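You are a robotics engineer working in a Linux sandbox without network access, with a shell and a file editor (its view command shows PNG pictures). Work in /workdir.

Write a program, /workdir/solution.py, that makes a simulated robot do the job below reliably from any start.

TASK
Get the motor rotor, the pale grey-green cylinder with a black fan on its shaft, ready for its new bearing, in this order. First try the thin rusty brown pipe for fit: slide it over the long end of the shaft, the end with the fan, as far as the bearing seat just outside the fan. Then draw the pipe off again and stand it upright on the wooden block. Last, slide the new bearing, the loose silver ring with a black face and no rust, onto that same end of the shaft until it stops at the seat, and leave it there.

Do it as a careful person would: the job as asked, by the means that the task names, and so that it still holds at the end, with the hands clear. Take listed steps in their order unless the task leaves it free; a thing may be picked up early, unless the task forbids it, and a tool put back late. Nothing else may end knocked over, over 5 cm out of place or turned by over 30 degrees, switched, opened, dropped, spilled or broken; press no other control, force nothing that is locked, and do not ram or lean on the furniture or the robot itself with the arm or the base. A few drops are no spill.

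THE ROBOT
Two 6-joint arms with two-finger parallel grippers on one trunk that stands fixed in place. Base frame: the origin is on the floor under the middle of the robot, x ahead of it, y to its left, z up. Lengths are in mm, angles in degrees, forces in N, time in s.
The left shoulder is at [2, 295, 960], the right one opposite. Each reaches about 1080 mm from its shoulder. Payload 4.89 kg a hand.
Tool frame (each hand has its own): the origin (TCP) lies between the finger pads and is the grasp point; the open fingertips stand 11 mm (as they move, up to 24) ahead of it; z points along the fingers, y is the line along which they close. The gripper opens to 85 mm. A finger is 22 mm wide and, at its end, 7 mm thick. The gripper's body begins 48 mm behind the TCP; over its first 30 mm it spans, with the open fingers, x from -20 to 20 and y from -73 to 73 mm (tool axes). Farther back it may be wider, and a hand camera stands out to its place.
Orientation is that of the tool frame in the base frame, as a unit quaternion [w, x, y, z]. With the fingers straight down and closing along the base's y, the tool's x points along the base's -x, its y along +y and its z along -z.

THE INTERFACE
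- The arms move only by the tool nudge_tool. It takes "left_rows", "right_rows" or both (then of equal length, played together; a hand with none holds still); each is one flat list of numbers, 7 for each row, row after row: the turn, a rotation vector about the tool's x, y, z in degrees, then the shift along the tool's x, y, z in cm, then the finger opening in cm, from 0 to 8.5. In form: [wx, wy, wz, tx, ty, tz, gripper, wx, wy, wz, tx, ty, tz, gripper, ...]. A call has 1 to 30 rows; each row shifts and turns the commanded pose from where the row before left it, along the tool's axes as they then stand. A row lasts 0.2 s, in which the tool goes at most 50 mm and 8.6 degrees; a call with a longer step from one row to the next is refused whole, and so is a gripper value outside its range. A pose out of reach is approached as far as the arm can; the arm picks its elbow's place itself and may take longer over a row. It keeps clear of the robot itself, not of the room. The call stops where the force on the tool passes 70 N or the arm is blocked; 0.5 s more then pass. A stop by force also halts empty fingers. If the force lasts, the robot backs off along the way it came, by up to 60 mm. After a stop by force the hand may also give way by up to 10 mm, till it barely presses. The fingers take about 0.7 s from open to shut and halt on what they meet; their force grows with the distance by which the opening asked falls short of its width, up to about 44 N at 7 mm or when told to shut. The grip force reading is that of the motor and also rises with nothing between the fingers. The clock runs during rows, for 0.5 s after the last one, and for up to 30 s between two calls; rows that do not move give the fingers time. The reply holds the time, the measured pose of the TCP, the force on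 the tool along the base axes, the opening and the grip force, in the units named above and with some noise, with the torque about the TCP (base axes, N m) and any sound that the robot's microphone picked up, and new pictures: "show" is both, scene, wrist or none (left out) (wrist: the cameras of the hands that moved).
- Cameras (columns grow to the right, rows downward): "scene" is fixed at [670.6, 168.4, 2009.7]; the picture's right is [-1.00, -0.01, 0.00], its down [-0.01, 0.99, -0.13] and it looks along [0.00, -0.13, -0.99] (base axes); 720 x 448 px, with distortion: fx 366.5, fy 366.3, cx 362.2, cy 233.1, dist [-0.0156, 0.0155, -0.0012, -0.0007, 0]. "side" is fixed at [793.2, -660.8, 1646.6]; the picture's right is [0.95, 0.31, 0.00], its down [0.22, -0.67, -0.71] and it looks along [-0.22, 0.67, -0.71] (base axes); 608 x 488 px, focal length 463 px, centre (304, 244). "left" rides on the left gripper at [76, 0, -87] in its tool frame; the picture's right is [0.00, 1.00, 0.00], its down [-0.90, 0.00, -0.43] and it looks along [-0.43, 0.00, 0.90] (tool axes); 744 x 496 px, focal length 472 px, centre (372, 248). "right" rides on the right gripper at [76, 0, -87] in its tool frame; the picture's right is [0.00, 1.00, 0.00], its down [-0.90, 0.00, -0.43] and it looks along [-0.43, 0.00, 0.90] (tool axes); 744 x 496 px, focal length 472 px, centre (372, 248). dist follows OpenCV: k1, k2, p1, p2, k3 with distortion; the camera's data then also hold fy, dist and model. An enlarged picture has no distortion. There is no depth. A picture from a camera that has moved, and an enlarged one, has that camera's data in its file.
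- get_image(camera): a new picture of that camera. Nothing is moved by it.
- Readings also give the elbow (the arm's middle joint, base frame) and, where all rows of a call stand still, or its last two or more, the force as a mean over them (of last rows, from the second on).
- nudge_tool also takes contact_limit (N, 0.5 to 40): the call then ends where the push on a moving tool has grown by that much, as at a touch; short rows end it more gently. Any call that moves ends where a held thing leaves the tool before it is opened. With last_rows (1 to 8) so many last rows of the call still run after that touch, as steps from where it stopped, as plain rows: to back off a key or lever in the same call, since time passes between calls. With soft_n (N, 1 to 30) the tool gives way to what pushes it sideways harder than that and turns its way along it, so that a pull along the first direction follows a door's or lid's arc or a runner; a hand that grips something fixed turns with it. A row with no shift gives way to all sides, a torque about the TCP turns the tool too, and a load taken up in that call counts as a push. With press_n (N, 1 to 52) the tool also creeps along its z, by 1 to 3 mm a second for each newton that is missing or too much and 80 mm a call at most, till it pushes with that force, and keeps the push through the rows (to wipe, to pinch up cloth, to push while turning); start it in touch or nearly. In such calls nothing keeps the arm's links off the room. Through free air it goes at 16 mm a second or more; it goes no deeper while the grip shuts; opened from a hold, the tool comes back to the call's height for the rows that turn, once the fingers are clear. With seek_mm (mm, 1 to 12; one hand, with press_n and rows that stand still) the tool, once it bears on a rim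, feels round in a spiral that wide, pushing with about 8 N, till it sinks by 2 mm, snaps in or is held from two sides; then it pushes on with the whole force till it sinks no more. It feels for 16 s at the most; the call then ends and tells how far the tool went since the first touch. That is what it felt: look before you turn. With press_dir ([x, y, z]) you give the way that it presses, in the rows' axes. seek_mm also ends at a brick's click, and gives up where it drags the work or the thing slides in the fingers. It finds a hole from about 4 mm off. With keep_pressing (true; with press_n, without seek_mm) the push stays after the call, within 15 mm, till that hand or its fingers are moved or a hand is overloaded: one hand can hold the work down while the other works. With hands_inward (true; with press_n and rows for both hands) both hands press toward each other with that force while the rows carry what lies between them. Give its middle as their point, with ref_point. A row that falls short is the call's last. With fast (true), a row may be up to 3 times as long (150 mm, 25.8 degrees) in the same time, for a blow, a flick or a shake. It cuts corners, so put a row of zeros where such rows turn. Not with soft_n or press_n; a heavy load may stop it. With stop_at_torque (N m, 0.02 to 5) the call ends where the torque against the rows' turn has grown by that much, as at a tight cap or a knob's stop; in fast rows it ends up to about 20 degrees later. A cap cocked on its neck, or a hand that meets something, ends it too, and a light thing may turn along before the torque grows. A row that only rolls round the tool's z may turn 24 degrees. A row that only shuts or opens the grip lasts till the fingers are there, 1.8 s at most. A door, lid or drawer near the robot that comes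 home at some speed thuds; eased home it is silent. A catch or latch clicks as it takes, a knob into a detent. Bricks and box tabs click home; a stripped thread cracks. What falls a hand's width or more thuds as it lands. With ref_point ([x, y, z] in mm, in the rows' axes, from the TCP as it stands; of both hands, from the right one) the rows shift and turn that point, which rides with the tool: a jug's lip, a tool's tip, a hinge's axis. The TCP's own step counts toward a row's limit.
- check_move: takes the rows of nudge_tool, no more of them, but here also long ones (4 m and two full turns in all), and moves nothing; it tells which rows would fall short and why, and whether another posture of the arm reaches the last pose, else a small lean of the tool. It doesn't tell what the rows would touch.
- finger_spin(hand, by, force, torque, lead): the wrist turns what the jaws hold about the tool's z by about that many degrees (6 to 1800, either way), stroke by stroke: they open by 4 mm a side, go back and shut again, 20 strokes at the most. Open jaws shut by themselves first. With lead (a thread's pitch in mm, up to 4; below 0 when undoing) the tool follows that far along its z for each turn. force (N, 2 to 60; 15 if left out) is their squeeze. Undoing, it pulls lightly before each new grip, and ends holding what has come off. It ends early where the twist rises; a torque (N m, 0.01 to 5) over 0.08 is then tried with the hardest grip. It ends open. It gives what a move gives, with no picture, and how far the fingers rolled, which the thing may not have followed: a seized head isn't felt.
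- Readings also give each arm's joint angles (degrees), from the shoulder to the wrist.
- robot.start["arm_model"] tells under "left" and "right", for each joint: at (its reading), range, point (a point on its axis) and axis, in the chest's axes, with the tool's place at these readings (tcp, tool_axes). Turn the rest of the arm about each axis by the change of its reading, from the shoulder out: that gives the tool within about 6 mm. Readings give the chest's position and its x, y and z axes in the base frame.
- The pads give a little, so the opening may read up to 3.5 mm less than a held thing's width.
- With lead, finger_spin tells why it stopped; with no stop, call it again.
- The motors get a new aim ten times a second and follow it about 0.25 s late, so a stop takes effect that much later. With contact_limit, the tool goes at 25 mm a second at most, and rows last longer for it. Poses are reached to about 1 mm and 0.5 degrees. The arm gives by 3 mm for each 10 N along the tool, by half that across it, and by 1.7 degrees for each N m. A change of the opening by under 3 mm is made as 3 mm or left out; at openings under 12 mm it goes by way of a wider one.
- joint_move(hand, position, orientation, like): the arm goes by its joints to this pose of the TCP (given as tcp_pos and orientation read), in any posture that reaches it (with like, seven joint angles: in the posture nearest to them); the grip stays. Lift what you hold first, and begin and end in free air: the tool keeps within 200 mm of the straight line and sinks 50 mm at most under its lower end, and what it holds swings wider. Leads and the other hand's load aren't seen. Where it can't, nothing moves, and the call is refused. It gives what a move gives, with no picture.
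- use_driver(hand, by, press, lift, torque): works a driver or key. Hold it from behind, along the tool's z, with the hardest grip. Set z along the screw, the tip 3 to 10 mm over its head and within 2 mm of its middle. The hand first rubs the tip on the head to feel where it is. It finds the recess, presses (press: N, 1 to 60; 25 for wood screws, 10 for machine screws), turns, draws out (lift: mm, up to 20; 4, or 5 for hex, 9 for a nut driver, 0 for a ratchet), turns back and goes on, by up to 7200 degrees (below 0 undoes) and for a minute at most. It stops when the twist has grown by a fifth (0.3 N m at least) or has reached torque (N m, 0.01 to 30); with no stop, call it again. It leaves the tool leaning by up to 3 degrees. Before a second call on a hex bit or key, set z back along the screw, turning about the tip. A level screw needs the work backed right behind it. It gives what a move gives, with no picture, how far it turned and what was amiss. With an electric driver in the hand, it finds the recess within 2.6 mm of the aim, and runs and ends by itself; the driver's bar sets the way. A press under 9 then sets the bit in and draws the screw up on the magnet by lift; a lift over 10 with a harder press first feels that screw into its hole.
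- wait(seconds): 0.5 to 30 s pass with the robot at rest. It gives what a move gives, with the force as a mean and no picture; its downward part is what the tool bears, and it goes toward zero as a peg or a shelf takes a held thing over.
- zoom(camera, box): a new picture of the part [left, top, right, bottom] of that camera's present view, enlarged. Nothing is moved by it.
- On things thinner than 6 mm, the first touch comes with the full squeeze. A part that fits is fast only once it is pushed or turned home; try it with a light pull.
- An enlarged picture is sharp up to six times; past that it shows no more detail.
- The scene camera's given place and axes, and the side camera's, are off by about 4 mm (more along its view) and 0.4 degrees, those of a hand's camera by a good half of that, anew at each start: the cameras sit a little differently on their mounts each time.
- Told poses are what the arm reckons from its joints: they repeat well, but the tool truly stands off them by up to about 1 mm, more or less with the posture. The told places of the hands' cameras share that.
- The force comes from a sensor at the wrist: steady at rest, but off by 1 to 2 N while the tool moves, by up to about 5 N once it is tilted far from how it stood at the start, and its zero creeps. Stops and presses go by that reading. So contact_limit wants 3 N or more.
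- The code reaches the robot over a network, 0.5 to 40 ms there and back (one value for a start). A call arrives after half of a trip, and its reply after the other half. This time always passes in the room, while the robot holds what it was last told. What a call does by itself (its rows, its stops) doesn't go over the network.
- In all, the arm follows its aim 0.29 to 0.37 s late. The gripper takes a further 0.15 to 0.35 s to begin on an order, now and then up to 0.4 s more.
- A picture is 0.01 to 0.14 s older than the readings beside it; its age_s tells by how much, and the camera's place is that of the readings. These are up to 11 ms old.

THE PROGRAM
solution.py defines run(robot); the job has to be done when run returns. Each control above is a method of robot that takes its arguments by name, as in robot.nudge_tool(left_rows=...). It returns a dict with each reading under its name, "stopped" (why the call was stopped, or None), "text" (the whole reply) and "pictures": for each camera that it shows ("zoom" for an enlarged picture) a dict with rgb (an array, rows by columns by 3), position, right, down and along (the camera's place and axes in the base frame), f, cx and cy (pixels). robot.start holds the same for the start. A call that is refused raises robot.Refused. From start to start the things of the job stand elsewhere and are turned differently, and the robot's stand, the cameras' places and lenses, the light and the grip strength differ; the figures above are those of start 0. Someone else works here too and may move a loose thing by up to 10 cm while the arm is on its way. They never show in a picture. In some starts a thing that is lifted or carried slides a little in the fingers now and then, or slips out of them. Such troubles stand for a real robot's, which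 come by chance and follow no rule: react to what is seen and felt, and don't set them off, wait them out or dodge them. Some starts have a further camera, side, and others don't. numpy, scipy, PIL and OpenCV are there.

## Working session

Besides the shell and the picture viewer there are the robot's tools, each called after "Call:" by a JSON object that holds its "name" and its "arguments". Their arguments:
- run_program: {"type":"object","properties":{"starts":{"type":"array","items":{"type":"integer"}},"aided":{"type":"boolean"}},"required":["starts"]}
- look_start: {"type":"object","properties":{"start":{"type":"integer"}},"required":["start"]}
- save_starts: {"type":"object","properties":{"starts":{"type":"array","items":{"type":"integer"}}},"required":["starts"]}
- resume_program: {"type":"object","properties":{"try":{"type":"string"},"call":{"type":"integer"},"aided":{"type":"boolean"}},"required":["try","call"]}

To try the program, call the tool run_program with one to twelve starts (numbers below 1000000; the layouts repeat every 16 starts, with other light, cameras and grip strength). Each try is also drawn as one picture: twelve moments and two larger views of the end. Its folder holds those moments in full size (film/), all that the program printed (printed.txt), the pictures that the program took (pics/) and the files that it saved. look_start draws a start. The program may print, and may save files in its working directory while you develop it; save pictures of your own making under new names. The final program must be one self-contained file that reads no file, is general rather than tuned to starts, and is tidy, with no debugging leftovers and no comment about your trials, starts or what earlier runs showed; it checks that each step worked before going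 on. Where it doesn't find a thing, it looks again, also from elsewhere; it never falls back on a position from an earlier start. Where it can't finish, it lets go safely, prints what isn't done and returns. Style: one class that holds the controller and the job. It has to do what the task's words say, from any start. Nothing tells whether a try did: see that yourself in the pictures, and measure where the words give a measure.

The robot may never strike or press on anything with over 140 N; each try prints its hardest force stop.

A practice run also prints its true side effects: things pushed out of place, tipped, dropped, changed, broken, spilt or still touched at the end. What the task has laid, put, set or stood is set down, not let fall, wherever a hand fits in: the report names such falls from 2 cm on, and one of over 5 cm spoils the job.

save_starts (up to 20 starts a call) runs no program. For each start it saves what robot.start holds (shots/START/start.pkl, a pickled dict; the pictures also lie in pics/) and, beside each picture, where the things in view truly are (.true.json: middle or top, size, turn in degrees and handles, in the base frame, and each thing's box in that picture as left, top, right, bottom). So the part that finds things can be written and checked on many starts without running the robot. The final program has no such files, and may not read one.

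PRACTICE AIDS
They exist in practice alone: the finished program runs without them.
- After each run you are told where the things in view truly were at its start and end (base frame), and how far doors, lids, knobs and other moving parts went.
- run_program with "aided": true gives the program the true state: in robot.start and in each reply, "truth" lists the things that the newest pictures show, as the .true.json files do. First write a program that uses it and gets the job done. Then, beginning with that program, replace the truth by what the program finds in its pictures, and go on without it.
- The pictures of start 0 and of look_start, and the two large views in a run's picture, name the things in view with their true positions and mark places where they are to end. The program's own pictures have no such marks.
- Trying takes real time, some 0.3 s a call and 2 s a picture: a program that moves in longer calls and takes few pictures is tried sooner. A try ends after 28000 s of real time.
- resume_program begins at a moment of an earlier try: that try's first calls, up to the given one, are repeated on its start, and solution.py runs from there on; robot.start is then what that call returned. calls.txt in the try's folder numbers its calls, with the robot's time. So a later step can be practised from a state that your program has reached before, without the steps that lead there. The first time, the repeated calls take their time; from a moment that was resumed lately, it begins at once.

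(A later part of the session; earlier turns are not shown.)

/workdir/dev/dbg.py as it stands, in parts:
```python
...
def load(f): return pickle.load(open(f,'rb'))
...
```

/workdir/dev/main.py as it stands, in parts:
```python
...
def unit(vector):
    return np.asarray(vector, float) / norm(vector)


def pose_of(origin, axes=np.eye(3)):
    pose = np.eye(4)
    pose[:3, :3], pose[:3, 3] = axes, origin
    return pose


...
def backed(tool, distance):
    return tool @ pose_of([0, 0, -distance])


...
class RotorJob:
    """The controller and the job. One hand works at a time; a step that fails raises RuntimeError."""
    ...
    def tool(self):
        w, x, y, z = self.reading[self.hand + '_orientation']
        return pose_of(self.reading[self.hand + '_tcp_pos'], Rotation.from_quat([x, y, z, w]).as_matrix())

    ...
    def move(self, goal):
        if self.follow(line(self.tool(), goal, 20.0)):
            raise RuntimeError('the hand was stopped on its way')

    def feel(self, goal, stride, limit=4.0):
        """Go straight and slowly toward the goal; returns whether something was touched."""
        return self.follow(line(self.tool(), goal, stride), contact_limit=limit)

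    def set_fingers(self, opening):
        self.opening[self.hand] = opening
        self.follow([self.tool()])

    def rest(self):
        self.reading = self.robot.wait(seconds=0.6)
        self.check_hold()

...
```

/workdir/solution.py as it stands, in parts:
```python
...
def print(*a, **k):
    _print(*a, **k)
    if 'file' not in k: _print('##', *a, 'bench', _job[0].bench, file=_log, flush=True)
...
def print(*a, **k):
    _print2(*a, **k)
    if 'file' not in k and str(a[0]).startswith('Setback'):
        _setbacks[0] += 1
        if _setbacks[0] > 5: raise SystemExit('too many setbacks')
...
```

```bash
cd /workdir; sed -n 700,1100p dev/main.py; cat dev/hook.py; cat dev/mk.sh
```

```text
                if self.part is None:
                    self.opening[hand] = WIDE_OPEN
                self.travel(tool)
                return self.past_load(self.view())
        return None

    def recognise(self, thing, view, point):
        """The thing's pose if the view shows it near the point, or None."""
        frames = likenesses(thing, view, around(point, 220), self.bench, 2)
        fits = [fit(thing, frame @ rest, [view], thing.doubt) for frame in frames for rest in thing.rests]
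        if thing.name in self.places:
            fits.append(fit(thing, self.places[thing.name], [view], np.maximum(thing.doubt, (3, 3, 3, 2, 2, 0))))
        pose, support = max(fits, key=lambda result: result[1], default=(None, 0))
        if support < 0.4:
            return None
        close = self.past_load(self.enlarged(view, carry(pose, extent_of(thing))))
        rivals = [guess for guess, share in fits if share > support - 0.2]
        pose, support = max((fit(thing, guess, [close], np.multiply(thing.doubt, 0.4)) for guess in rivals),
                            key=lambda result: result[1])
        return pose if support > 0.55 else None

    def find(self, thing):
        """The thing's pose, looked for unless it is known already."""
        if thing.name in self.trusted:
            return self.places[thing.name]
        visited = []
        for point in self.leads(thing):
            if any(norm(point - earlier) < 50 for earlier in visited):
                continue
            visited.append(point)
            view = self.look_at(point)
            pose = None if view is None else self.recognise(thing, view, point)
            if pose is not None:
                self.places[thing.name] = pose
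                self.trusted.add(thing.name)
                return pose
        raise RuntimeError(f'the {thing.name} was not found')

    def confirm(self, thing, views, doubt, need=0.5):
        """Correct the thing's known pose from views that should show it there."""
        pose, support = fit(thing, self.places[thing.name], views, doubt)
        if support < need:
            raise RuntimeError(f'the {thing.name} is not seen where it should be')
        self.places[thing.name] = pose
        return pose

    def measure_hold(self, view):
        """Take the held part's pose in the fingers from the view; a part that sits badly is put back."""
        part, guess = self.part, self.tool() @ self.held
        near, far = (fit(part, guess, [view], np.multiply(part.play, (1, k, k, k, 1, 1))) for k in (1, 4))
        pose, support = far if far[1] > near[1] + 0.04 else near
        if support < 0.5:
            self.put_back()
            raise RuntimeError(f'the {part.name} does not sit well in the fingers')
        self.held = inv(self.tool()) @ pose

    # Taking and leaving

    def grasp_for(self, hand, part, place):
        """The part's pose, rolled to where this hand best takes it, or None."""
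        def stations(option):
            tool = option @ inv(part.grip)
            return [tool, backed(tool, 60), raised(tool, 60)]
        return self.choose(hand, rolled(place), stations, part)

    def pick(self, part):
        found = self.find(part)
        for hand in ('right', 'left'):
            place = self.grasp_for(hand, part, found)
            if place is not None:
                break
        else:
            raise RuntimeError(f'the {part.name} is out of reach')
        self.use(hand)
        self.opening[hand], self.places[part.name] = HALF_OPEN, place
        self.travel(backed(place @ inv(part.grip), 60))
        tool = self.confirm(part, [self.view()], part.doubt) @ inv(part.grip)
        lying = carry(tool, fingertips(part.width))[:, 2].min() < self.bench + 8
        above = raised(tool, 6 * lying)
        self.move(backed(above, 45))
        if self.feel(above, 4.0):
            raise RuntimeError(f'the fingers met something on their way to the {part.name}')
        if lying:
            tool = self.sources[part.name] = self.just_off_bench(tool, part.width)
        self.move(tool)
        self.set_fingers(0.0)
        if abs(self.width() - part.width) > 3:
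            self.set_fingers(HALF_OPEN)
            raise RuntimeError(f'the fingers missed the {part.name}')
        self.part, self.held, self.aim = part, part.grip, np.zeros(2)
        self.trusted.discard(part.name)
        self.get_clear()
        self.measure_hold(self.view())

    def just_off_bench(self, tool, width):
        """Touch the bench; returns the pose, lifted or lowered so that the fingers just clear it as they shut."""
        if not self.feel(raised(tool, -20), 1.5):
            raise RuntimeError('the fingers did not meet the bench')
        touched = carry(self.tool(), fingertips(self.width()))[:, 2].min()
        if abs(touched - self.bench) > 7:
            raise RuntimeError('the fingers met something above the bench')
        return raised(tool, touched + 1.5 - carry(tool, fingertips(width))[:, 2].min())

    def mouth(self, tool=None):
        """The middle of the held part's leading end, in the rotor's frame."""
        return (inv(self.places['rotor']) @ (self.tool() if tool is None else tool) @ self.held)[:3, 3]

    def get_clear(self):
        """Draw a held part off the shaft or lift it, or back the empty hand away."""
        if self.part is None:
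            if self.tool()[2, 3] < self.bench + 180:
                self.feel(backed(self.tool(), 70), 5.0, 12.0)
        elif norm(self.mouth()[:2]) < 15 and 3 * SHOULDER < self.mouth()[2] < CLEAR:
            for _ in range(4):
                way = self.places['rotor'][:3, 2] * (CLEAR + 5 - self.mouth()[2])
                if not self.feel(pose_of(way) @ self.tool(), 4.0, 7.0):
                    return
            part = self.part
            self.let_go()
            raise RuntimeError(f'the {part.name} does not come off the shaft')
        else:
            self.move(raised(self.tool(), 45))

    def let_go(self):
        width, self.part = self.part.width, None
        self.set_fingers(width + 6)
        self.set_fingers(HALF_OPEN)
        self.get_clear()

    def footing_for(self, spot, support):
        """The spot, turned to where the working hand best stands its part on it, or None."""
        def stations(option):
            tool = raised(option, 2) @ inv(self.held)
            return [tool, raised(tool, 45), backed(tool, 70)]
        return self.choose(self.hand, rolled(pose_of(spot)), stations, support)

    def set_down(self, spot, support=None):
        """Stand the held part upright on the spot, by touch."""
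        footing = self.footing_for(spot, support)
        if footing is None:
            raise RuntimeError(f'there is no way to set the {self.part.name} down')
        self.travel(raised(footing, 45) @ inv(self.held))
        self.measure_hold(self.view())
        self.move(raised(footing, 14) @ inv(self.held))
        touched = self.feel(raised(footing, -10) @ inv(self.held), 1.5)
        if not touched or abs((self.tool() @ self.held)[2, 3] - spot[2]) > 8:
            raise RuntimeError(f'the {self.part.name} found no footing where it should')
        self.let_go()

    def put_back(self):
        """Lay the held part down by touch, where it was taken from or beside that if the spot is taken."""
        self.get_clear()
        source = self.sources[self.part.name]
        spots = [pose_of((0, shift, 0)) @ source for shift in (0, 60, -60, 120, -120)]
        spot = next((spot for spot in spots if self.strain(self.hand, raised(spot, 10), None) < np.inf), None)
        if spot is None:
            raise RuntimeError(f'there is no room to lay the {self.part.name} down')
        self.travel(raised(spot, 60))
        if not self.feel(raised(spot, -10), 2.0) or self.tool()[2, 3] > spot[2, 3] + 20:
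            raise RuntimeError(f'the {self.part.name} did not come to rest on the bench')
        self.let_go()

    def relay_spot(self):
        """A bare spot on the bench, between the held part's place and the rotor, that both hands reach."""
        ends = [self.places[self.part.name][:3, 3], carry(self.places['rotor'], extent_of(ROTOR).mean(0))]
        spots = [np.r_[point[:2], self.bench] for point in np.linspace(*ends, 16)[4:]]
        spots = [spot for spot in spots if all(gap_to(thing, self.places[thing.name], [spot])[0] > 80
                                               for thing in THINGS if thing is not self.part)]
        spots.sort(key=lambda spot: plan_of(self.overview, around(spot, 45), self.bench, 5.0).image[..., 0].std())
        for spot in spots:
            footings = self.grasp_for('right', self.part, pose_of(spot)), self.footing_for(spot, None)
            if all(footing is not None for footing in footings):
                return spot
        raise RuntimeError('there is no free spot that both hands reach')

    def take(self, part):
        """Get the part into the right hand."""
        if self.part not in (None, part):
            self.put_back()
        if self.part is None:
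            self.pick(part)
        if self.hand == 'left':
            self.set_down(self.relay_spot())
            self.pick(part)
        if self.hand == 'left':
            raise RuntimeError(f"the {part.name} is out of the right hand's reach")

    # Work on the shaft

    def at_shaft(self, offset):
        """The tool pose that holds the part in line with the shaft, its mouth at this offset from the seat."""
        return self.places['rotor'] @ pose_of(offset) @ inv(self.held)

    def slide(self, station, stride, limit=4.0):
        """Move the part along the shaft to the station; returns whether it was held up before."""
        return self.feel(self.at_shaft((*self.aim, station)), stride, limit)

    def sight_shaft(self):
        """Measure the shaft from both sides, then bring the held part before it and measure both from there."""
        *sides, ahead = self.part.posts
        rotor = self.choose('right', rolled(self.places['rotor']), lambda option: [
            option @ pose_of(offset) @ inv(self.held) for offset in ((0, 0, 0), (0, 60, CLEAR), ahead)], ROTOR)
        if rotor is None:
            raise RuntimeError('the shaft is out of reach')
        self.places['rotor'], views = rotor, []
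        for side in sides:
            if self.strain('right', self.at_shaft(side), None) < np.inf:
                self.travel(self.at_shaft(side))
                views.append(self.past_load(self.view()))
                views.append(self.past_load(self.enlarged(views[-1], carry(rotor, SHAFT_END))))
        if views:
            rotor = self.confirm(ROTOR, views, (2, 2, 2, 0.4, 1, 0), 0.4)
        self.travel(self.at_shaft((0, 40, CLEAR + 10)))
        self.move(self.at_shaft((0, ahead[1], CLEAR + 10)))
        self.feel(self.at_shaft(ahead), 4.0)
        view = self.view()
        self.measure_hold(view)
        close = self.enlarged(view, carry(rotor, np.vstack([SHAFT_END, ahead])))
        self.confirm(ROTOR, [self.past_load(view), self.past_load(close)], (1, 1, 0.5, 0.1, 0.1, 0), 0.4)

    def pass_step(self):
        """Try offsets round the measured axis, likeliest first, till the part's mouth goes over the shaft's step."""
        possible = 0.6 * self.random.standard_t(4, (1200, 2))
        self.aim = np.zeros(2)
        self.move(self.at_shaft((0, 0, CLEAR)))
        if self.slide(STEP + 5, 2.5):
            raise RuntimeError(f'the {self.part.name} met the tip of the shaft')
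        for _ in range(12):
            self.slide(STEP - 10, 1.2)
            touched, mouth = self.tool(), self.mouth()
            if mouth[2] < STEP - 6:
                return
            self.slide(mouth[2] + 4, 3.0, 7.0)
            self.measure_hold(self.view())
            possible = possible[norm(possible - self.mouth(touched)[:2], axis=1) > 0.55]
            self.aim += possible[(cdist(possible, possible) < 0.55).sum(1).argmax()] - mouth[:2]
            self.slide(mouth[2] + 4, 3.0)
        raise RuntimeError(f'the {self.part.name} does not go over the step of the shaft')

    def slide_to_seat(self, part):
        """Take the part and slide it along the shaft till it stops at the seat."""
        self.find(ROTOR)
        self.take(part)
        self.sight_shaft()
        self.pass_step()
        self.slide(6, 2.5)
        for _ in range(6):
            before = self.mouth()[2]
            if not self.slide(SHOULDER - 8, 1.2):
                raise RuntimeError(f'the {part.name} met no stop on the shaft')
            if self.mouth()[2] > before - 0.7:
                break
        self.measure_hold(self.view())
        if self.mouth()[2] > 3.5:
            self.put_back()
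            raise RuntimeError(f'the {part.name} stuck before the seat')

    # The job

    def survey(self):
        self.measure_bench()
        self.park()
        self.overview = view_of(self.robot.get_image(camera='scene')['pictures']['scene'])
        self.find(BLOCK)
        self.find(ROTOR)

    def try_pipe(self):
        self.slide_to_seat(PIPE)

    def pipe_stands(self):
        pipe = inv(self.find(BLOCK)) @ self.find(PIPE)
        return pipe[2, 2] > 0.99 and np.abs(pipe[:2, 3]).max() < 33 and abs(pipe[2, 3]) < 10

    def stand_pipe(self):
        if self.part is None and self.pipe_stands():
            return
        self.take(PIPE)
        self.get_clear()
        self.trusted.discard('block')
        top = self.find(BLOCK)[:3, 3]
        aside = carry(inv(self.places['rotor']), top) * [1, 1, 0]
        self.set_down(top + 8 * unit(self.places['rotor'][:3, :3] @ aside * [1, 1, 0]), BLOCK)
        if self.confirm(PIPE, [self.view()], (2, 2, 2, 1.5, 1.5, 0))[2, 2] < 0.99:
            raise RuntimeError('the pipe does not stand upright')

    def bearing_sits(self):
        """Whether a look from above shows the bearing against its seat."""
        view = self.look_at(self.places['rotor'][:3, 3])
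        if view is None:
            raise RuntimeError('the seat cannot be looked at')
        close = self.enlarged(view, carry(self.places['rotor'], SHAFT_END * [2, 2, 1.5]))
        bearing = self.confirm(BEARING, [close], (1.5, 1.5, 3, 2, 2, 0), 0.35)
        rotor = self.confirm(ROTOR, [without(close, BEARING, bearing)], (1.5, 1.5, 1.5, 0.3, 1, 0), 0.35)
        return norm(difference(rotor, bearing)[0]) < 4

    def fit_bearing(self):
        self.slide_to_seat(BEARING)
        self.let_go()
        if not self.bearing_sits():
            raise RuntimeError('the bearing is not at its seat')

    def attempt(self, step, tries=8):
        """Carry out a step, getting clear and beginning it anew when it fails; returns whether it worked."""
        for count in range(tries):
            try:
                if count:
                    self.get_clear()
                step()
                return True
            except (RuntimeError, self.robot.Refused) as trouble:
                print(f'Setback: {trouble}.')
                self.trusted.clear()
        return False

    def withdraw(self):
        if self.part is not None:
            self.put_back()
        self.opening[self.hand] = WIDE_OPEN
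        self.park()

    def run(self):
        steps = [(self.survey, 'finding the rotor and the block'),
                 (self.try_pipe, 'trying the pipe on the shaft'),
                 (self.stand_pipe, 'standing the pipe on the block'),
                 (self.fit_bearing, 'sliding the bearing to its seat'),
                 (self.stand_pipe, 'seeing that the pipe still stands')]
        while steps and self.attempt(steps[0][0]):
            print(f'Done: {steps.pop(0)[1]}.')
        if not self.attempt(self.withdraw, 3):
            steps.append((self.withdraw, 'taking the hands away'))
        for _, work in steps:
            print(f'Not done: {work}.')


def run(robot):
    RotorJob(robot).run()


# ---- development hook
import pickle as _pickle, sys as _sys, time as _time
np.set_printoptions(precision=2, suppress=True, linewidth=170)
_log = open('log.txt', 'w'); _n = [0]; _job = [None]
def _say(*a): print(*a, file=_log, flush=True)
def _stack():
    f = _sys._getframe(2); out = []
    while f:
        if f.f_code.co_name in RotorJob.__dict__ and f.f_code.co_name not in ('run', 'attempt'): out.append(f.f_code.co_name)
        f = f.f_back
    return '<'.join(out[:3])
_fit = fit
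def fit(thing, guess, views, doubt):
    pose, support = _fit(thing, guess, views, doubt)
    name = getattr(thing, 'name', 'fingers'); where = _stack(); job = _job[0]
    _n[0] += 1
    _say(f'  fit{_n[0]:03d} {name} {where} s={support:.2f} at', pose[:3, 3].round(1), 'z', pose[:3, 2].round(3).tolist(), 'moved', np.concatenate(difference(guess, pose))[:5])
    if job is not None:
        small = [dict(vars(v), rgb=cv2.imencode('.png', v.rgb.astype(np.uint8))[1], hidden=cv2.imencode('.png', v.hidden)[1]) for v in views]
        _pickle.dump(dict(name=name, where=where, guess=guess, views=small, doubt=doubt, pose=pose, support=support, tool=job.tool(), held=job.held, width=job.width(), hand=job.hand, mount=job.mounts[job.hand], places=dict(job.places)), open(f'fit{_n[0]:03d}.pkl', 'wb'))
    return pose, support
_follow = RotorJob.follow
def follow(self, path, **options):
    try:
        return _follow(self, path, **options)
    finally:
        r = self.reading; h = self.hand
        extra = f' mouth {self.mouth()}' if self.part is not None and norm(self.mouth()) < 70 else ''
        _say(f"{r['clock']:6.1f} {h[0]} {_stack()} n={len(path)} at {r[h + '_tcp_pos']} F={r[h + '_force']} w={r[h + '_width']} q={self.joints(h).round().astype(int).tolist()}{extra}", 'STOP ' + r['stopped'][:60] if r['stopped'] else '')
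RotorJob.follow = follow
_init = RotorJob.__init__
def init(self, robot):
    _init(self, robot); _job[0] = self
RotorJob.__init__ = init
_print = print
def print(*a, **k):
    _print(*a, **k)
    if 'file' not in k: _print('##', *a, 'bench', _job[0].bench, file=_log, flush=True)
_lik = likenesses
def likenesses(thing, view, area, level, count):
    out = _lik(thing, view, area, level, count); _say('  like', thing.name, [f[:2, 3].round().tolist() for f in out]); return out
_attempt = RotorJob.attempt
_setbacks = [0]
_print2 = print
def print(*a, **k):
    _print2(*a, **k)
    if 'file' not in k and str(a[0]).startswith('Setback'):
        _setbacks[0] += 1
        if _setbacks[0] > 5: raise SystemExit('too many setbacks')
_look = RotorJob.look_at; _looks = [0]
def look_at(self, point):
    _looks[0] += 1
    if _looks[0] > 28: raise SystemExit('too many looks')
    return _look(self, point)
RotorJob.look_at = look_at
#!/bin/sh
cd /workdir; if [ "$1" = final ]; then cp dev/main.py solution.py; else cat dev/main.py dev/hook.py > solution.py; fi; python3 -m py_compile solution.py && wc -l solution.py
```

View /workdir/start0/pics/000_side.png

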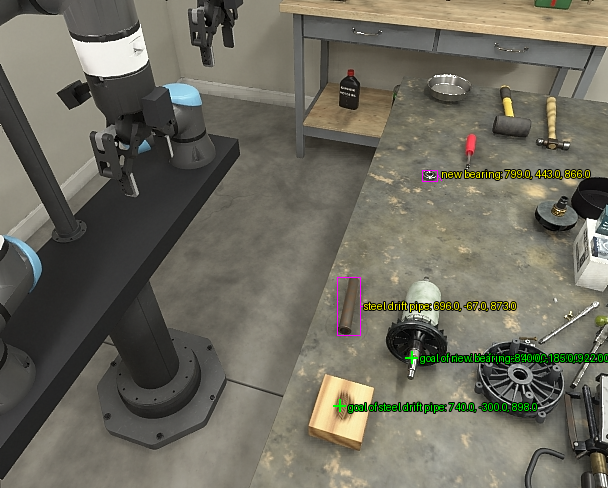

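```bash
cd /workdir; ls runs; cat dev/lg.sh; cut -c1-210 runs/012_start8/log.txt | grep -v '^  like' | tail -n 95
```

```text
002_start0
003_start0
004_start0
005_start0
008_start1
009_start1
010_start1
011_start1
011_start2
012_start3
012_start4
012_start5
012_start6
012_start7
012_start8
#!/bin/sh
# lg.sh RUNDIR from to
sed 's/<slide_to_seat//; s/<try_pipe//; s/STOP stopped in row \([0-9]*\).*the force on the tool.*/TOUCH\1/; s/ q=\[[^]]*\]//; s/<look_at<look_at/<look/' /workdir/runs/$1/log.txt | grep -v 'recognise.*s=0\.[0-3]' | cut -c1-165 | sed -n "$2,$3p"
  fit046 bearing measure_hold<pick<take s=0.81 at [784.  486.1 904.5] z [-0.006, 0.008, 1.0] moved [-0.08  0.68 -0.27  0.   -0.  ]
 185.6 l travel<set_down<take n=23 at [848.5, 91.5, 930.6] F=[1.3, -0.4, -1.6] w=39.7 q=[3, 50, 58, 110, 52, 94] 
  fit047 bearing measure_hold<set_down<take s=0.81 at [848.4  86.9 903.8] z [0.001, -0.006, 1.0] moved [-0.05  0.21 -0.02 -0.   -0.  ]
  fit048 bearing measure_hold<set_down<take s=0.81 at [848.4  86.9 903.8] z [0.001, -0.006, 1.0] moved [-0.05  0.21 -0.05  0.   -0.  ]
 188.6 l move<set_down<take n=2 at [848.2, 91.3, 900.8] F=[2.1, 0.4, -1.1] w=39.7 q=[3, 51, 60, 113, 52, 94] 
 191.7 l feel<set_down<take n=16 at [848.8, 91.4, 886.4] F=[1.9, -0.2, 0.3] w=39.7 q=[3, 52, 60, 115, 52, 94] STOP stopped in row 13 (left hand): the force on the tool changed
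 193.3 l set_fingers<let_go<set_down n=1 at [848.8, 91.4, 886.4] F=[1.7, -0.2, -0.5] w=46.1 q=[3, 52, 60, 115, 52, 94] 
 194.5 l set_fingers<let_go<set_down n=1 at [848.8, 91.4, 886.4] F=[1.8, -0.2, -0.5] w=60.0 q=[3, 52, 60, 115, 52, 94] 
 198.1 l feel<get_clear<let_go n=15 at [848.7, 134.2, 941.7] F=[1.8, 0.4, -1.2] w=60.0 q=[0, 48, 59, 107, 52, 90] 
 208.3 l travel<park<use n=43 at [421.6, 479.8, 1243.5] F=[-0.4, -0.5, -0.1] w=60.0 q=[-31, -18, 90, 72, 90, -31] 
 217.2 r travel<look_at<look_at n=35 at [767.8, 39.9, 1078.0] F=[0.4, -0.7, 1.7] w=85.1 q=[23, 38, 54, 113, 88, -6] 
  fit049 bearing recognise<find<pick s=0.85 at [850.5  86.7 859.9] z [0.0, 0.0, 1.0] moved [ 0.52  0.04 -0.39 -0.02  0.02]
  fit050 bearing recognise<find<pick s=0.85 at [850.2  86.5 860.1] z [0.002, 0.005, 1.0] moved [ 1.57 -0.08  0.27  0.01  0.14]
  fit051 bearing recognise<find<pick s=0.81 at [850.4  86.4 859.8] z [0.0, 0.0, 1.0] moved [-0.07 -0.25 -0.02  0.01 -0.  ]
  fit052 bearing recognise<find<pick s=0.83 at [850.2  86.3 860.1] z [0.002, 0.005, 1.0] moved [-0.05 -0.25 -0.04  0.01 -0.  ]
 229.2 r travel<pick<take n=31 at [829.6, 49.9, 933.9] F=[0.8, -1.7, 1.7] w=60.5 q=[16, 49, 66, 144, 65, 143] 
  fit053 bearing confirm<pick<take s=0.85 at [849.7  86.4 859. ] z [0.002, 0.005, 1.0] moved [ 0.44  0.13 -1.09 -0.   -0.  ]
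 231.7 r move<pick<take n=1 at [832.6, 57.9, 926.5] F=[0.7, -1.6, 1.9] w=60.5 q=[17, 50, 64, 144, 65, 144] 
 234.8 r feel<pick<take n=12 at [846.9, 82.4, 892.0] F=[0.6, -2.0, 1.8] w=60.5 q=[18, 56, 59, 145, 66, 144] 
 237.4 r feel<just_off_bench<pick n=18 at [847.2, 82.4, 881.8] F=[1.3, -1.6, 3.0] w=60.5 q=[18, 57, 59, 146, 66, 144] STOP stopped in row 10 (right hand): the force on the tool change
 238.2 r move<pick<take n=1 at [846.6, 81.3, 885.7] F=[0.9, -1.5, 1.9] w=60.5 q=[18, 56, 59, 145, 66, 145] 
 239.6 r set_fingers<pick<take n=1 at [846.5, 81.4, 886.1] F=[0.9, -1.7, 2.3] w=39.7 q=[18, 56, 59, 145, 66, 145] 
 240.8 r move<get_clear<pick n=3 at [846.8, 81.5, 931.3] F=[0.7, -1.4, 0.8] w=39.7 q=[18, 53, 58, 141, 66, 145] 
  fit054 bearing measure_hold<pick<take s=0.87 at [850.1  86.8 903.3] z [0.01, 0.001, 1.0] moved [-0.43 -0.9  -1.71  0.   -0.  ]
  fit055 bearing measure_hold<pick<take s=0.85 at [850.1  86.8 902.9] z [0.01, 0.001, 1.0] moved [-0.41 -0.89 -2.06  0.   -0.  ]
 245.3 r travel<sight_shaft<slide_to_seat n=54 at [848.2, 73.3, 1031.9] F=[0.5, -1.6, 2.3] w=0.0 q=[18, 49, 51, 128, 66, 140] STOP stopped in row 6 (right hand): the held thing left the tool;
## Setback: the bearing has left the fingers. bench 860.25
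 249.0 r feel<get_clear n=15 at [827.4, 35.8, 1088.2] F=[1.0, -1.3, 1.0] w=0.0 q=[15, 41, 56, 125, 65, 137] 
 256.3 r travel<look_at<look_at n=27 at [798.0, -179.2, 1125.2] F=[0.6, -0.3, 1.5] w=85.1 q=[9, 28, 65, 112, 93, 9] 
  fit056 rotor recognise<find<slide_to_seat s=0.71 at [ 892.6 -237.1  921.2] z [0.005, -0.987, 0.159] moved [-3.49 -3.03 11.73  0.08 10.13]
  fit057 rotor recognise<find<slide_to_seat s=0.71 at [ 892.7 -237.1  921.1] z [0.004, -0.987, 0.16] moved [-15.14  -2.92  10.76   0.19   4.2 ]
  fit058 rotor recognise<find<slide_to_seat s=0.69 at [ 892.7 -237.1  921.1] z [0.004, -0.987, 0.16] moved [-26.63  -2.61   8.6    0.2   -1.73]
  fit059 rotor recognise<find<slide_to_seat s=0.25 at [ 910.  -232.7  917.4] z [0.104, -0.981, 0.164] moved [-20.1   -5.38   2.7   -0.06  -1.92]
  fit060 rotor recognise<find<slide_to_seat s=0.25 at [ 910.7 -232.9  917. ] z [0.114, -0.98, 0.162] moved [-30.19  -5.42   0.34   0.03  -7.26]
  fit061 rotor recognise<find<slide_to_seat s=0.18 at [ 849.4 -208.5  923.3] z [-0.491, -0.856, 0.163] moved [ 4.56  2.47 -8.78  0.01  4.07]
  fit062 rotor recognise<find<slide_to_seat s=0.19 at [ 863.6 -212.8  920.6] z [-0.433, -0.887, 0.162] moved [  9.56   0.3  -12.06   0.05   1.93]
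  fit063 rotor recognise<find<slide_to_seat s=0.21 at [ 867.4 -211.6  920.2] z [-0.294, -0.942, 0.163] moved [  3.45   0.28 -14.11  -0.02   4.6 ]
  fit064 rotor recognise<find<slide_to_seat s=0.22 at [ 871.7 -211.5  919.3] z [-0.267, -0.95, 0.163] moved [ -1.54  -0.39 -15.64   0.04   0.28]
  fit065 rotor recognise<find<slide_to_seat s=0.71 at [ 892.6 -237.1  921.2] z [0.004, -0.987, 0.159] moved [14.67 -1.92  5.35  0.08 10.12]
  fit066 rotor recognise<find<slide_to_seat s=0.72 at [ 892.8 -237.1  921. ] z [0.006, -0.988, 0.157] moved [ 1.84 -1.3   1.05  0.16  0.41]
  fit067 rotor recognise<find<slide_to_seat s=0.69 at [ 892.6 -237.2  921.2] z [0.004, -0.987, 0.159] moved [-0.03 -0.03  0.07  0.03 -0.01]
  fit068 rotor recognise<find<slide_to_seat s=0.70 at [ 892.6 -237.2  921.1] z [0.004, -0.987, 0.159] moved [-0.07  0.01  0.07  0.03 -0.01]
  fit069 rotor recognise<find<slide_to_seat s=0.68 at [ 892.6 -237.2  921.1] z [0.004, -0.987, 0.159] moved [-0.11  0.06  0.08  0.03 -0.01]
  fit070 rotor recognise<find<slide_to_seat s=0.69 at [ 892.6 -237.2  921.2] z [0.004, -0.987, 0.159] moved [ 0.01 -0.07  0.06  0.03 -0.  ]
  fit071 rotor recognise<find<slide_to_seat s=0.68 at [ 892.7 -237.1  921. ] z [0.005, -0.988, 0.157] moved [-0.08  0.03  0.07 -0.   -0.04]
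 271.3 r travel<look_at<look_at n=17 at [770.8, 31.7, 1221.0] F=[0.4, -1.0, 1.9] w=85.1 q=[23, 43, 25, 88, 88, -7] 
  fit072 bearing recognise<find<pick s=0.91 at [833.3  92.1 860.1] z [-0.0, -0.0, 1.0] moved [-0.01  0.14 -0.13  0.01 -0.01]
  fit073 bearing recognise<find<pick s=0.14 at [ 852.3   76.1 1003. ] z [-0.028, 0.03, 0.999] moved [-0.87  1.59 -0.79 -0.08 -0.03]
  fit074 bearing recognise<find<pick s=0.80 at [833.1  92.  860.1] z [-0.0, -0.0, 1.0] moved [-0.2  -0.09  0.    0.   -0.01]
 283.3 r travel<pick<take n=35 at [821.5, 52.1, 934.3] F=[0.8, -1.2, 1.9] w=60.0 q=[15, 50, 62, 133, 57, 126] 
  fit075 bearing confirm<pick<take s=0.85 at [832.   91.7 858.9] z [-0.001, -0.0, 1.0] moved [ 1.04  0.5  -1.17 -0.01  0.02]
 285.7 r move<pick<take n=1 at [823.4, 59.6, 927.2] F=[0.5, -1.9, 1.5] w=60.0 q=[15, 51, 61, 134, 58, 127] 
 288.8 r feel<pick<take n=12 at [830.5, 86.5, 890.8] F=[0.5, -1.7, 1.7] w=60.0 q=[17, 56, 57, 135, 58, 128] 
 291.2 r feel<just_off_bench<pick n=17 at [830.6, 86.8, 881.7] F=[0.6, -1.5, 2.7] w=60.0 q=[17, 57, 57, 136, 58, 128] STOP stopped in row 9 (right hand): the force on the tool changed
 292.0 r move<pick<take n=1 at [830.4, 86.6, 885.9] F=[0.5, -1.1, 1.3] w=60.0 q=[17, 56, 57, 136, 58, 129] 
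 294.0 r set_fingers<pick<take n=1 at [830.4, 86.6, 886.0] F=[0.5, -1.4, 1.3] w=39.7 q=[17, 56, 57, 137, 58, 129] 
 295.3 r move<get_clear<pick n=3 at [830.5, 86.6, 931.0] F=[0.4, -1.2, 0.8] w=39.7 q=[17, 54, 56, 132, 58, 129] 
  fit076 bearing measure_hold<pick<take s=0.89 at [832.6  91.8 903.1] z [-0.003, -0.005, 1.0] moved [-0.68  0.13 -1.74 -0.   -0.  ]
  fit077 bearing measure_hold<pick<take s=0.85 at [832.6  91.8 902.7] z [-0.003, -0.005, 1.0] moved [-0.66  0.13 -2.1   0.   -0.  ]
 309.2 r travel<sight_shaft<slide_to_seat n=49 at [892.1, -326.7, 982.6] F=[0.9, -1.7, 0.9] w=39.7 q=[-14, 53, 42, 82, 49, -109] 
 310.2 r move<sight_shaft<slide_to_seat n=1 at [894.5, -327.0, 978.9] F=[0.9, -1.2, 0.4] w=39.7 q=[-14, 54, 41, 82, 49, -109] 
 311.6 r feel<sight_shaft<slide_to_seat n=4 at [893.9, -313.9, 978.4] F=[0.7, -1.8, 0.7] w=39.7 q=[-13, 53, 43, 83, 48, -108] mouth [-0.18 39.08 56.7 ] 
  fit078 bearing measure_hold<sight_shaft<slide_to_seat s=0.75 at [ 894.2 -288.6  967.1] z [0.003, -0.988, 0.154] moved [ 1.17 -1.81  1.36  0.    0.  ]
  fit079 bearing measure_hold<sight_shaft<slide_to_seat s=0.75 at [ 894.3 -289.8  967.1] z [0.003, -0.988, 0.154] moved [ 1.18 -1.92  2.53  0.    0.  ]
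  fit080 rotor confirm<sight_shaft<slide_to_seat s=0.82 at [ 891.1 -236.7  922. ] z [0.002, -0.987, 0.159] moved [-1.48  0.9  -0.34  0.01 -0.11]
 315.8 r move<pass_step<slide_to_seat n=2 at [890.9, -321.0, 942.4] F=[0.6, -1.5, 0.8] w=39.7 q=[-14, 54, 46, 87, 49, -108] mouth [-0.09 -0.57 59.73] 
 318.4 r feel<slide<pass_step n=10 at [891.1, -297.8, 939.0] F=[0.6, -1.6, 0.1] w=39.7 q=[-12, 53, 48, 89, 48, -107] mouth [ 0.19 -0.06 36.24] 
 321.4 r feel<slide<pass_step n=12 at [891.0, -285.4, 936.8] F=[0.4, -1.4, 0.7] w=39.7 q=[-11, 53, 49, 92, 48, -105] mouth [ 0.35 -0.24 23.64] 
 323.6 r feel<slide<slide_to_seat n=8 at [890.3, -267.6, 934.3] F=[0.7, -1.6, 0.0] w=39.7 q=[-10, 53, 49, 93, 48, -104] mouth [-0.56  0.07  5.68] 
 325.9 r feel<slide<slide_to_seat n=22 at [890.8, -261.5, 933.6] F=[0.0, -2.5, 0.4] w=39.7 q=[-10, 53, 49, 93, 48, -103] mouth [ 0.    0.31 -0.44] STOP stopped in row 9 (right hand): the force on the tool chang
 327.2 r feel<slide<slide_to_seat n=17 at [890.9, -261.5, 933.6] F=[0.4, -2.6, 1.0] w=39.7 q=[-10, 53, 49, 93, 48, -103] mouth [ 0.1   0.31 -0.44] STOP stopped in row 4 (right hand): the force on the tool chang
  fit081 bearing measure_hold<slide_to_seat<fit_bearing s=0.89 at [ 891.5 -239.1  922.5] z [0.006, -0.988, 0.157] moved [ 0.32 -0.17  2.91  0.    0.  ]
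  fit082 bearing measure_hold<slide_to_seat<fit_bearing s=0.87 at [ 891.5 -239.4  922.5] z [0.006, -0.988, 0.157] moved [ 0.31 -0.19  3.28  0.    0.  ]
 331.0 r set_fingers<let_go<fit_bearing n=1 at [890.9, -261.5, 933.5] F=[0.5, -1.6, 1.1] w=46.1 q=[-10, 53, 49, 93, 48, -103] 
 332.2 r set_fingers<let_go<fit_bearing n=1 at [890.9, -261.5, 933.5] F=[0.6, -1.6, 1.1] w=60.0 q=[-10, 53, 49, 93, 48, -103] 
 335.9 r feel<get_clear<let_go n=15 at [891.6, -309.8, 985.0] F=[0.5, -1.0, 0.5] w=60.0 q=[-13, 52, 43, 83, 48, -108] 
 340.4 r travel<look_at<look_at n=15 at [845.5, -315.7, 1134.3] F=[0.5, -0.7, 1.5] w=84.8 q=[-8, 35, 49, 92, 72, -67] 
  fit083 bearing confirm<bearing_sits<fit_bearing s=0.59 at [ 891.4 -236.4  922.1] z [-0.008, -0.988, 0.154] moved [ 0.22 -0.1   0.22  0.2  -0.76]
  fit084 rotor confirm<bearing_sits<fit_bearing s=0.74 at [ 891.8 -235.7  921.4] z [-0.001, -0.987, 0.161] moved [ 0.67 -0.41 -1.06 -0.12 -0.18]
## Done: sliding the bearing to its seat. bench 860.25
 344.7 r travel<look_at<look_at n=7 at [782.2, -363.4, 1111.3] F=[-0.2, 0.0, 0.1] w=84.8 q=[-6, 31, 54, 86, 90, -66] 
  fit085 block recognise<find<pipe_stands s=0.76 at [ 791.  -350.4  898.9] z [-0.0, 0.0, 1.0] moved [ 4.34 -1.03  0.66 -0.02  0.01]
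  fit086 block recognise<find<pipe_stands s=0.42 at [ 795.8 -355.3  898.4] z [-0.0, -0.0, 1.0] moved [-5.98  0.36  0.12 -0.    0.  ]
  fit087 block recognise<find<pipe_stands s=0.76 at [ 790.9 -350.4  898.9] z [-0.017, 0.007, 1.0] moved [ 0.32 -1.04 -0.05 -0.92  0.41]
  fit088 block recognise<find<pipe_stands s=0.63 at [ 791.4 -350.4  898.5] z [-0.0, 0.0, 1.0] moved [-0.02 -0.35 -0.44 -0.    0.  ]
  fit089 block recognise<find<pipe_stands s=0.73 at [ 790.7 -350.5  899.4] z [-0.017, 0.007, 1.0] moved [-0.15  0.12  0.53 -0.01  0.  ]
 351.4 r travel<look_at<look_at n=11 at [735.9, -431.9, 1209.0] F=[0.6, -1.1, 1.0] w=84.8 q=[-20, 19, 61, 84, 70, -79] 
  fit090 pipe recognise<find<pipe_stands s=0.18 at [ 706.7 -382.5  872.2] z [0.999, 0.04, 0.011] moved [10.88  0.05 -7.86  0.07  2.31]
  fit091 pipe recognise<find<pipe_stands s=0.34 at [ 846.1 -403.   870.6] z [-1.0, -0.007, 0.012] moved [ 9.59 -1.66  3.42  0.01  0.43]
  fit092 pipe recognise<find<pipe_stands s=0.32 at [ 763.5 -405.7  873.4] z [0.004, 1.0, 0.013] moved [-11.42   1.16   2.66  -0.03  -0.22]
  fit093 pipe recognise<find<pipe_stands s=0.35 at [ 763.9 -265.   873.9] z [-0.003, -1.0, 0.013] moved [11.81  1.72 -8.33 -0.07 -0.2 ]
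  fit094 pipe recognise<find<pipe_stands s=0.94 at [ 783.3 -350.4  898.1] z [-0.005, -0.006, 1.0] moved [ 0.98 -0.58  0.62  0.01 -0.32]
  fit095 pipe recognise<find<pipe_stands s=0.93 at [ 783.  -351.   899.1] z [-0.006, -0.007, 1.0] moved [-0.58 -0.2   0.92 -0.01 -0.09]
## Done: seeing that the pipe still stands. bench 860.25
 361.1 r travel<park<withdraw n=22 at [420.4, -480.5, 1241.0] F=[0.1, 0.2, 0.4] w=84.8 q=[-31, -18, 90, 72, 90, -31] 
```

```bash
cd /workdir; sed -n 143,156p runs/012_start8/calls.txt | cut -c1-260
cat dev/main.py > solution.py; cat >> solution.py <<'EOF'

def run(robot):
    job = RotorJob.__new__(RotorJob)
    job.robot, job.reading, job.hand, job.part = robot, robot.start, 'right', None
    job.opening = {'right': 0.0}
    def tell(what):
        r = robot.get_image(camera='scene')
        t = [x for x in r['truth'] if 'bearing' in str(x.get('name', x)) or 'rotor' in str(x.get('name', x))]
        print(what, job.reading['right_tcp_pos'], job.reading['right_force'], job.reading['right_width'])
        for x in t: print('   ', str(x)[:220])
    job.rest(); tell('held')
    axis = unit([0.002, -0.987, 0.159])
    job.set_fingers(46.0); job.rest(); tell('open46')
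    job.set_fingers(60.0); job.rest(); tell('open60')
    start = job.tool()
    job.move(pose_of(axis * 18) @ start); tell('back')
    job.set_fingers(28.0); job.rest(); tell('narrow')
    print(job.feel(pose_of(-axis * 8) @ start, 1.2)); job.rest(); tell('nudged')
    print(job.feel(pose_of(-axis * 8) @ start, 1.2)); job.rest(); tell('nudged')
    job.move(pose_of(axis * 18) @ start); tell('back')
    job.feel(backed(job.tool(), 70), 5.0, 12.0); tell('clear')
EOF
```

```text
143 315.8 s nudge_tool
144 318.4 s nudge_tool
145 321.4 s nudge_tool
146 323.6 s nudge_tool
147 325.9 s nudge_tool
148 327.2 s nudge_tool
149 328.3 s wait
150 328.3 s get_image
151 331.0 s nudge_tool
152 332.2 s nudge_tool
153 335.9 s nudge_tool
154 340.4 s nudge_tool
155 341.5 s wait
156 341.5 s get_image
```

Call:
{"name": "resume_program", "arguments": {"try": "012_start8", "call": 150, "aided": true}}

```text
start 8: the program ran to its end; ended at 349 s after 23 calls; force stops 0; side effects: none; picture: runs/013_start8/film.png
truly, at the start (base frame, mm): steel drift pipe middle [746.0, -117.0, 873.0], turned 0.0 degrees; front bearing seat top [890.0, -235.0, 922.0], turned -90.0 degrees; hardwood block top [790.0, -350.0, 898.0], turned -90.0 degrees; new bearing middle [784.0, 487.0, 866.0], turned 144.0 degrees
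truly, at the end (base frame, mm): steel drift pipe middle [781.0, -351.0, 965.0], turned -36.0 degrees; front bearing seat top [890.0, -235.0, 922.0], turned -90.0 degrees; hardwood block top [790.0, -350.0, 898.0], turned -90.0 degrees; new bearing middle [890.0, -242.0, 922.0], turned -3.0 degrees; new bearing inner race middle [890.0, -242.0, 922.0], turned to -8.1 degrees (shut 0.0, open 360.0); hardwood block middle [790.0, -350.0, 879.0], turned -90.0 degrees; motor rotor middle [890.0, -145.0, 907.0], turned -90.0 degrees; pump seal plate middle [1078.0, -195.0, 894.0], turned -105.0 degrees; front puller jaw middle [1167.0, -244.0, 873.0], turned to -0.3 degrees (shut -6.0, open 28.0); puller screw middle [1193.0, -342.0, 897.0], turned to -0.0 degrees (shut -14400.0, open 480.0); upper puller jaw middle [1193.0, -242.0, 936.0], turned to 21.0 degrees (shut -6.0, open 28.0); bearing puller middle [1193.0, -296.0, 903.0], turned -90.0 degrees; pressure switch middle [1186.0, -366.0, 873.0], turned -92.0 degrees; earth lug middle [1112.0, -123.0, 866.0], turned -75.0 degrees; puller spindle middle [1193.0, -230.0, 886.0], slid to 0.0 (shut -60.0, open 2.0); motor cord middle [1203.0, -434.0, 896.0]
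truly, parts that move: upper puller jaw turns from -6 (shut) to 28 (open) degrees: 21 at the start, 21 to 21 on the way, 21 at the end; front puller jaw turns from -6 (shut) to 28 (open) degrees: -0.3 at the start, -0.3 to -0.3 on the way, -0.3 at the end; puller screw turns from -14400 (shut) to 480 (open) degrees: -0 at the start, -0 to -0 on the way, -0 at the end; puller spindle slides from -60 (shut) to 2 (open) mm: 0 at the start, 0 to 0 on the way, 0 at the end; rear puller jaw turns from -6 (shut) to 28 (open) degrees: -0 at the start, -0 to -0 on the way, -0 at the end; new bearing inner race turns from 0 (shut) to 360 (open) degrees: 0 at the start, -8.1 to 0 on the way, -8.1 at the end; bearing box lid turns from 0 (shut) to 150 (open) degrees: -0 at the start, -0 to -0 on the way, -0 at the end; repair kit box lid turns from 0 (shut) to 150 (open) degrees: -0 at the start, -0 to -0 on the way, -0 at the end
ing puller', 'centre': [1193.0, -296.0, 903.0], 'size': [24.0, 63.0, 70.0], 'yaw': -90.0, 'tilt': 5, 'foot_top_z': [867.0, 939.0]}
True
nudged [891.2, -272.1, 935.2] [0.3, -2.6, 1.5] 28.0
    {'name': 'front bearing seat', 'top': [890.0, -235.0, 922.0], 'size': [42.0, 42.0], 'yaw': -90.0}
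    {'name': 'new bearing', 'centre': [890.0, -242.0, 922.0], 'size': [40.0, 40.0, 12.0], 'yaw': -3.0, 'tilt': 81, 'foot_top_z': [897.0, 948.0]}
    {'name': 'new bearing inner race', 'centre': [890.0, -242.0, 922.0], 'moves': 'turns', 'axis': [0.0, -0.99, 0.16], 'pivot': [890.0, -242.0, 922.0], 'now': -8.1, 'shut_open': [0.0, 360.0]}
    {'name': 'motor rotor', 'centre': [890.0, -145.0, 907.0], 'size': [110.0, 110.0, 279.0], 'yaw': -90.0, 'tilt': 81, 'foot_top_z': [830.0, 984.0]}
    {'name': 'bearing puller', 'centre': [1193.0, -296.0, 903.0], 'size': [24.0, 63.0, 70.0], 'yaw': -90.0, 'tilt': 5, 'foot_top_z': [867.0, 939.0]}
back [890.6, -279.1, 936.4] [0.2, -1.3, 0.7] 28.0
    {'name': 'front bearing seat', 'top': [890.0, -235.0, 922.0], 'size': [42.0, 42.0], 'yaw': -90.0}
    {'name': 'new bearing', 'centre': [890.0, -242.0, 922.0], 'size': [40.0, 40.0, 12.0], 'yaw': -3.0, 'tilt': 81, 'foot_top_z': [897.0, 948.0]}
    {'name': 'new bearing inner race', 'centre': [890.0, -242.0, 922.0], 'moves': 'turns', 'axis': [0.0, -0.99, 0.16], 'pivot': [890.0, -242.0, 922.0], 'now': -8.1, 'shut_open': [0.0, 360.0]}
    {'name': 'motor rotor', 'centre': [890.0, -145.0, 907.0], 'size': [110.0, 110.0, 279.0], 'yaw': -90.0, 'tilt': 81, 'foot_top_z': [830.0, 984.0]}
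    {'name': 'bearing puller', 'centre': [1193.0, -296.0, 903.0], 'size': [24.0, 63.0, 70.0], 'yaw': -90.0, 'tilt': 5, 'foot_top_z': [867.0, 939.0]}
clear [891.2, -327.1, 988.2] [0.5, -1.2, 0.6] 28.0
    {'name': 'front bearing seat', 'top': [890.0, -235.0, 922.0], 'size': [42.0, 42.0], 'yaw': -90.0}
    {'name': 'new bearing', 'centre': [890.0, -242.0, 922.0], 'size': [40.0, 40.0, 12.0], 'yaw': -3.0, 'tilt': 81, 'foot_top_z': [897.0, 948.0]}
    {'name': 'new bearing inner race', 'centre': [890.0, -242.0, 922.0], 'moves': 'turns', 'axis': [0.0, -0.99, 0.16], 'pivot': [890.0, -242.0, 922.0], 'now': -8.1, 'shut_open': [0.0, 360.0]}
    {'name': 'motor rotor', 'centre': [890.0, -145.0, 907.0], 'size': [110.0, 110.0, 279.0], 'yaw': -90.0, 'tilt': 81, 'foot_top_z': [830.0, 984.0]}
    {'name': 'bearing puller', 'centre': [1193.0, -296.0, 903.0], 'size': [24.0, 63.0, 70.0], 'yaw': -90.0, 'tilt': 5, 'foot_top_z': [867.0, 939.0]}
```

```bash
cd /workdir; grep -v "puller\|inner race\|motor rotor\|front bearing seat" runs/013_start8/printed.txt | cut -c1-200; python3 - <<'EOF'
import json
t=json.load(open('start0/pics/000_scene.true.json')) if __import__('os').path.exists('start0/pics/000_scene.true.json') else None
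print(t)
EOF
ls shots/0 shots/0/pics | head -30
```

```text
held [890.9, -261.4, 933.7] [0.5, -1.9, 0.6] 39.7
    {'name': 'new bearing', 'centre': [891.0, -242.0, 924.0], 'size': [40.0, 40.0, 12.0], 'yaw': -2.0, 'tilt': 83, 'foot_top_z': [897.0, 951.0]}
open46 [890.9, -261.4, 933.7] [0.7, -1.7, 1.1] 46.1
    {'name': 'new bearing', 'centre': [890.0, -243.0, 922.0], 'size': [40.0, 40.0, 12.0], 'yaw': -4.0, 'tilt': 81, 'foot_top_z': [896.0, 948.0]}
open60 [890.9, -261.4, 933.7] [0.7, -1.4, 0.9] 60.0
    {'name': 'new bearing', 'centre': [890.0, -243.0, 922.0], 'size': [40.0, 40.0, 12.0], 'yaw': -4.0, 'tilt': 81, 'foot_top_z': [896.0, 948.0]}
back [890.9, -278.9, 936.8] [0.2, -0.9, 1.5] 60.0
    {'name': 'new bearing', 'centre': [890.0, -243.0, 922.0], 'size': [40.0, 40.0, 12.0], 'yaw': -4.0, 'tilt': 81, 'foot_top_z': [896.0, 948.0]}
narrow [891.0, -279.3, 936.8] [0.4, -1.0, 1.2] 28.0
    {'name': 'new bearing', 'centre': [890.0, -243.0, 922.0], 'size': [40.0, 40.0, 12.0], 'yaw': -4.0, 'tilt': 81, 'foot_top_z': [896.0, 948.0]}
True
nudged [891.2, -272.2, 935.1] [0.6, -2.3, 1.3] 28.0
    {'name': 'new bearing', 'centre': [890.0, -242.0, 922.0], 'size': [40.0, 40.0, 12.0], 'yaw': -3.0, 'tilt': 81, 'foot_top_z': [897.0, 948.0]}
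True
nudged [891.2, -272.1, 935.2] [0.3, -2.6, 1.5] 28.0
    {'name': 'new bearing', 'centre': [890.0, -242.0, 922.0], 'size': [40.0, 40.0, 12.0], 'yaw': -3.0, 'tilt': 81, 'foot_top_z': [897.0, 948.0]}
back [890.6, -279.1, 936.4] [0.2, -1.3, 0.7] 28.0
    {'name': 'new bearing', 'centre': [890.0, -242.0, 922.0], 'size': [40.0, 40.0, 12.0], 'yaw': -3.0, 'tilt': 81, 'foot_top_z': [897.0, 948.0]}
clear [891.2, -327.1, 988.2] [0.5, -1.2, 0.6] 28.0
    {'name': 'new bearing', 'centre': [890.0, -242.0, 922.0], 'size': [40.0, 40.0, 12.0], 'yaw': -3.0, 'tilt': 81, 'foot_top_z': [897.0, 948.0]}
None
shots/0:
pics
start.pkl

shots/0/pics:
000_left.json
000_left.png
000_left.true.json
000_right.json
000_right.png
000_right.true.json
000_scene.json
000_scene.png
000_scene.true.json
000_side.json
000_side.png
000_side.true.json
```

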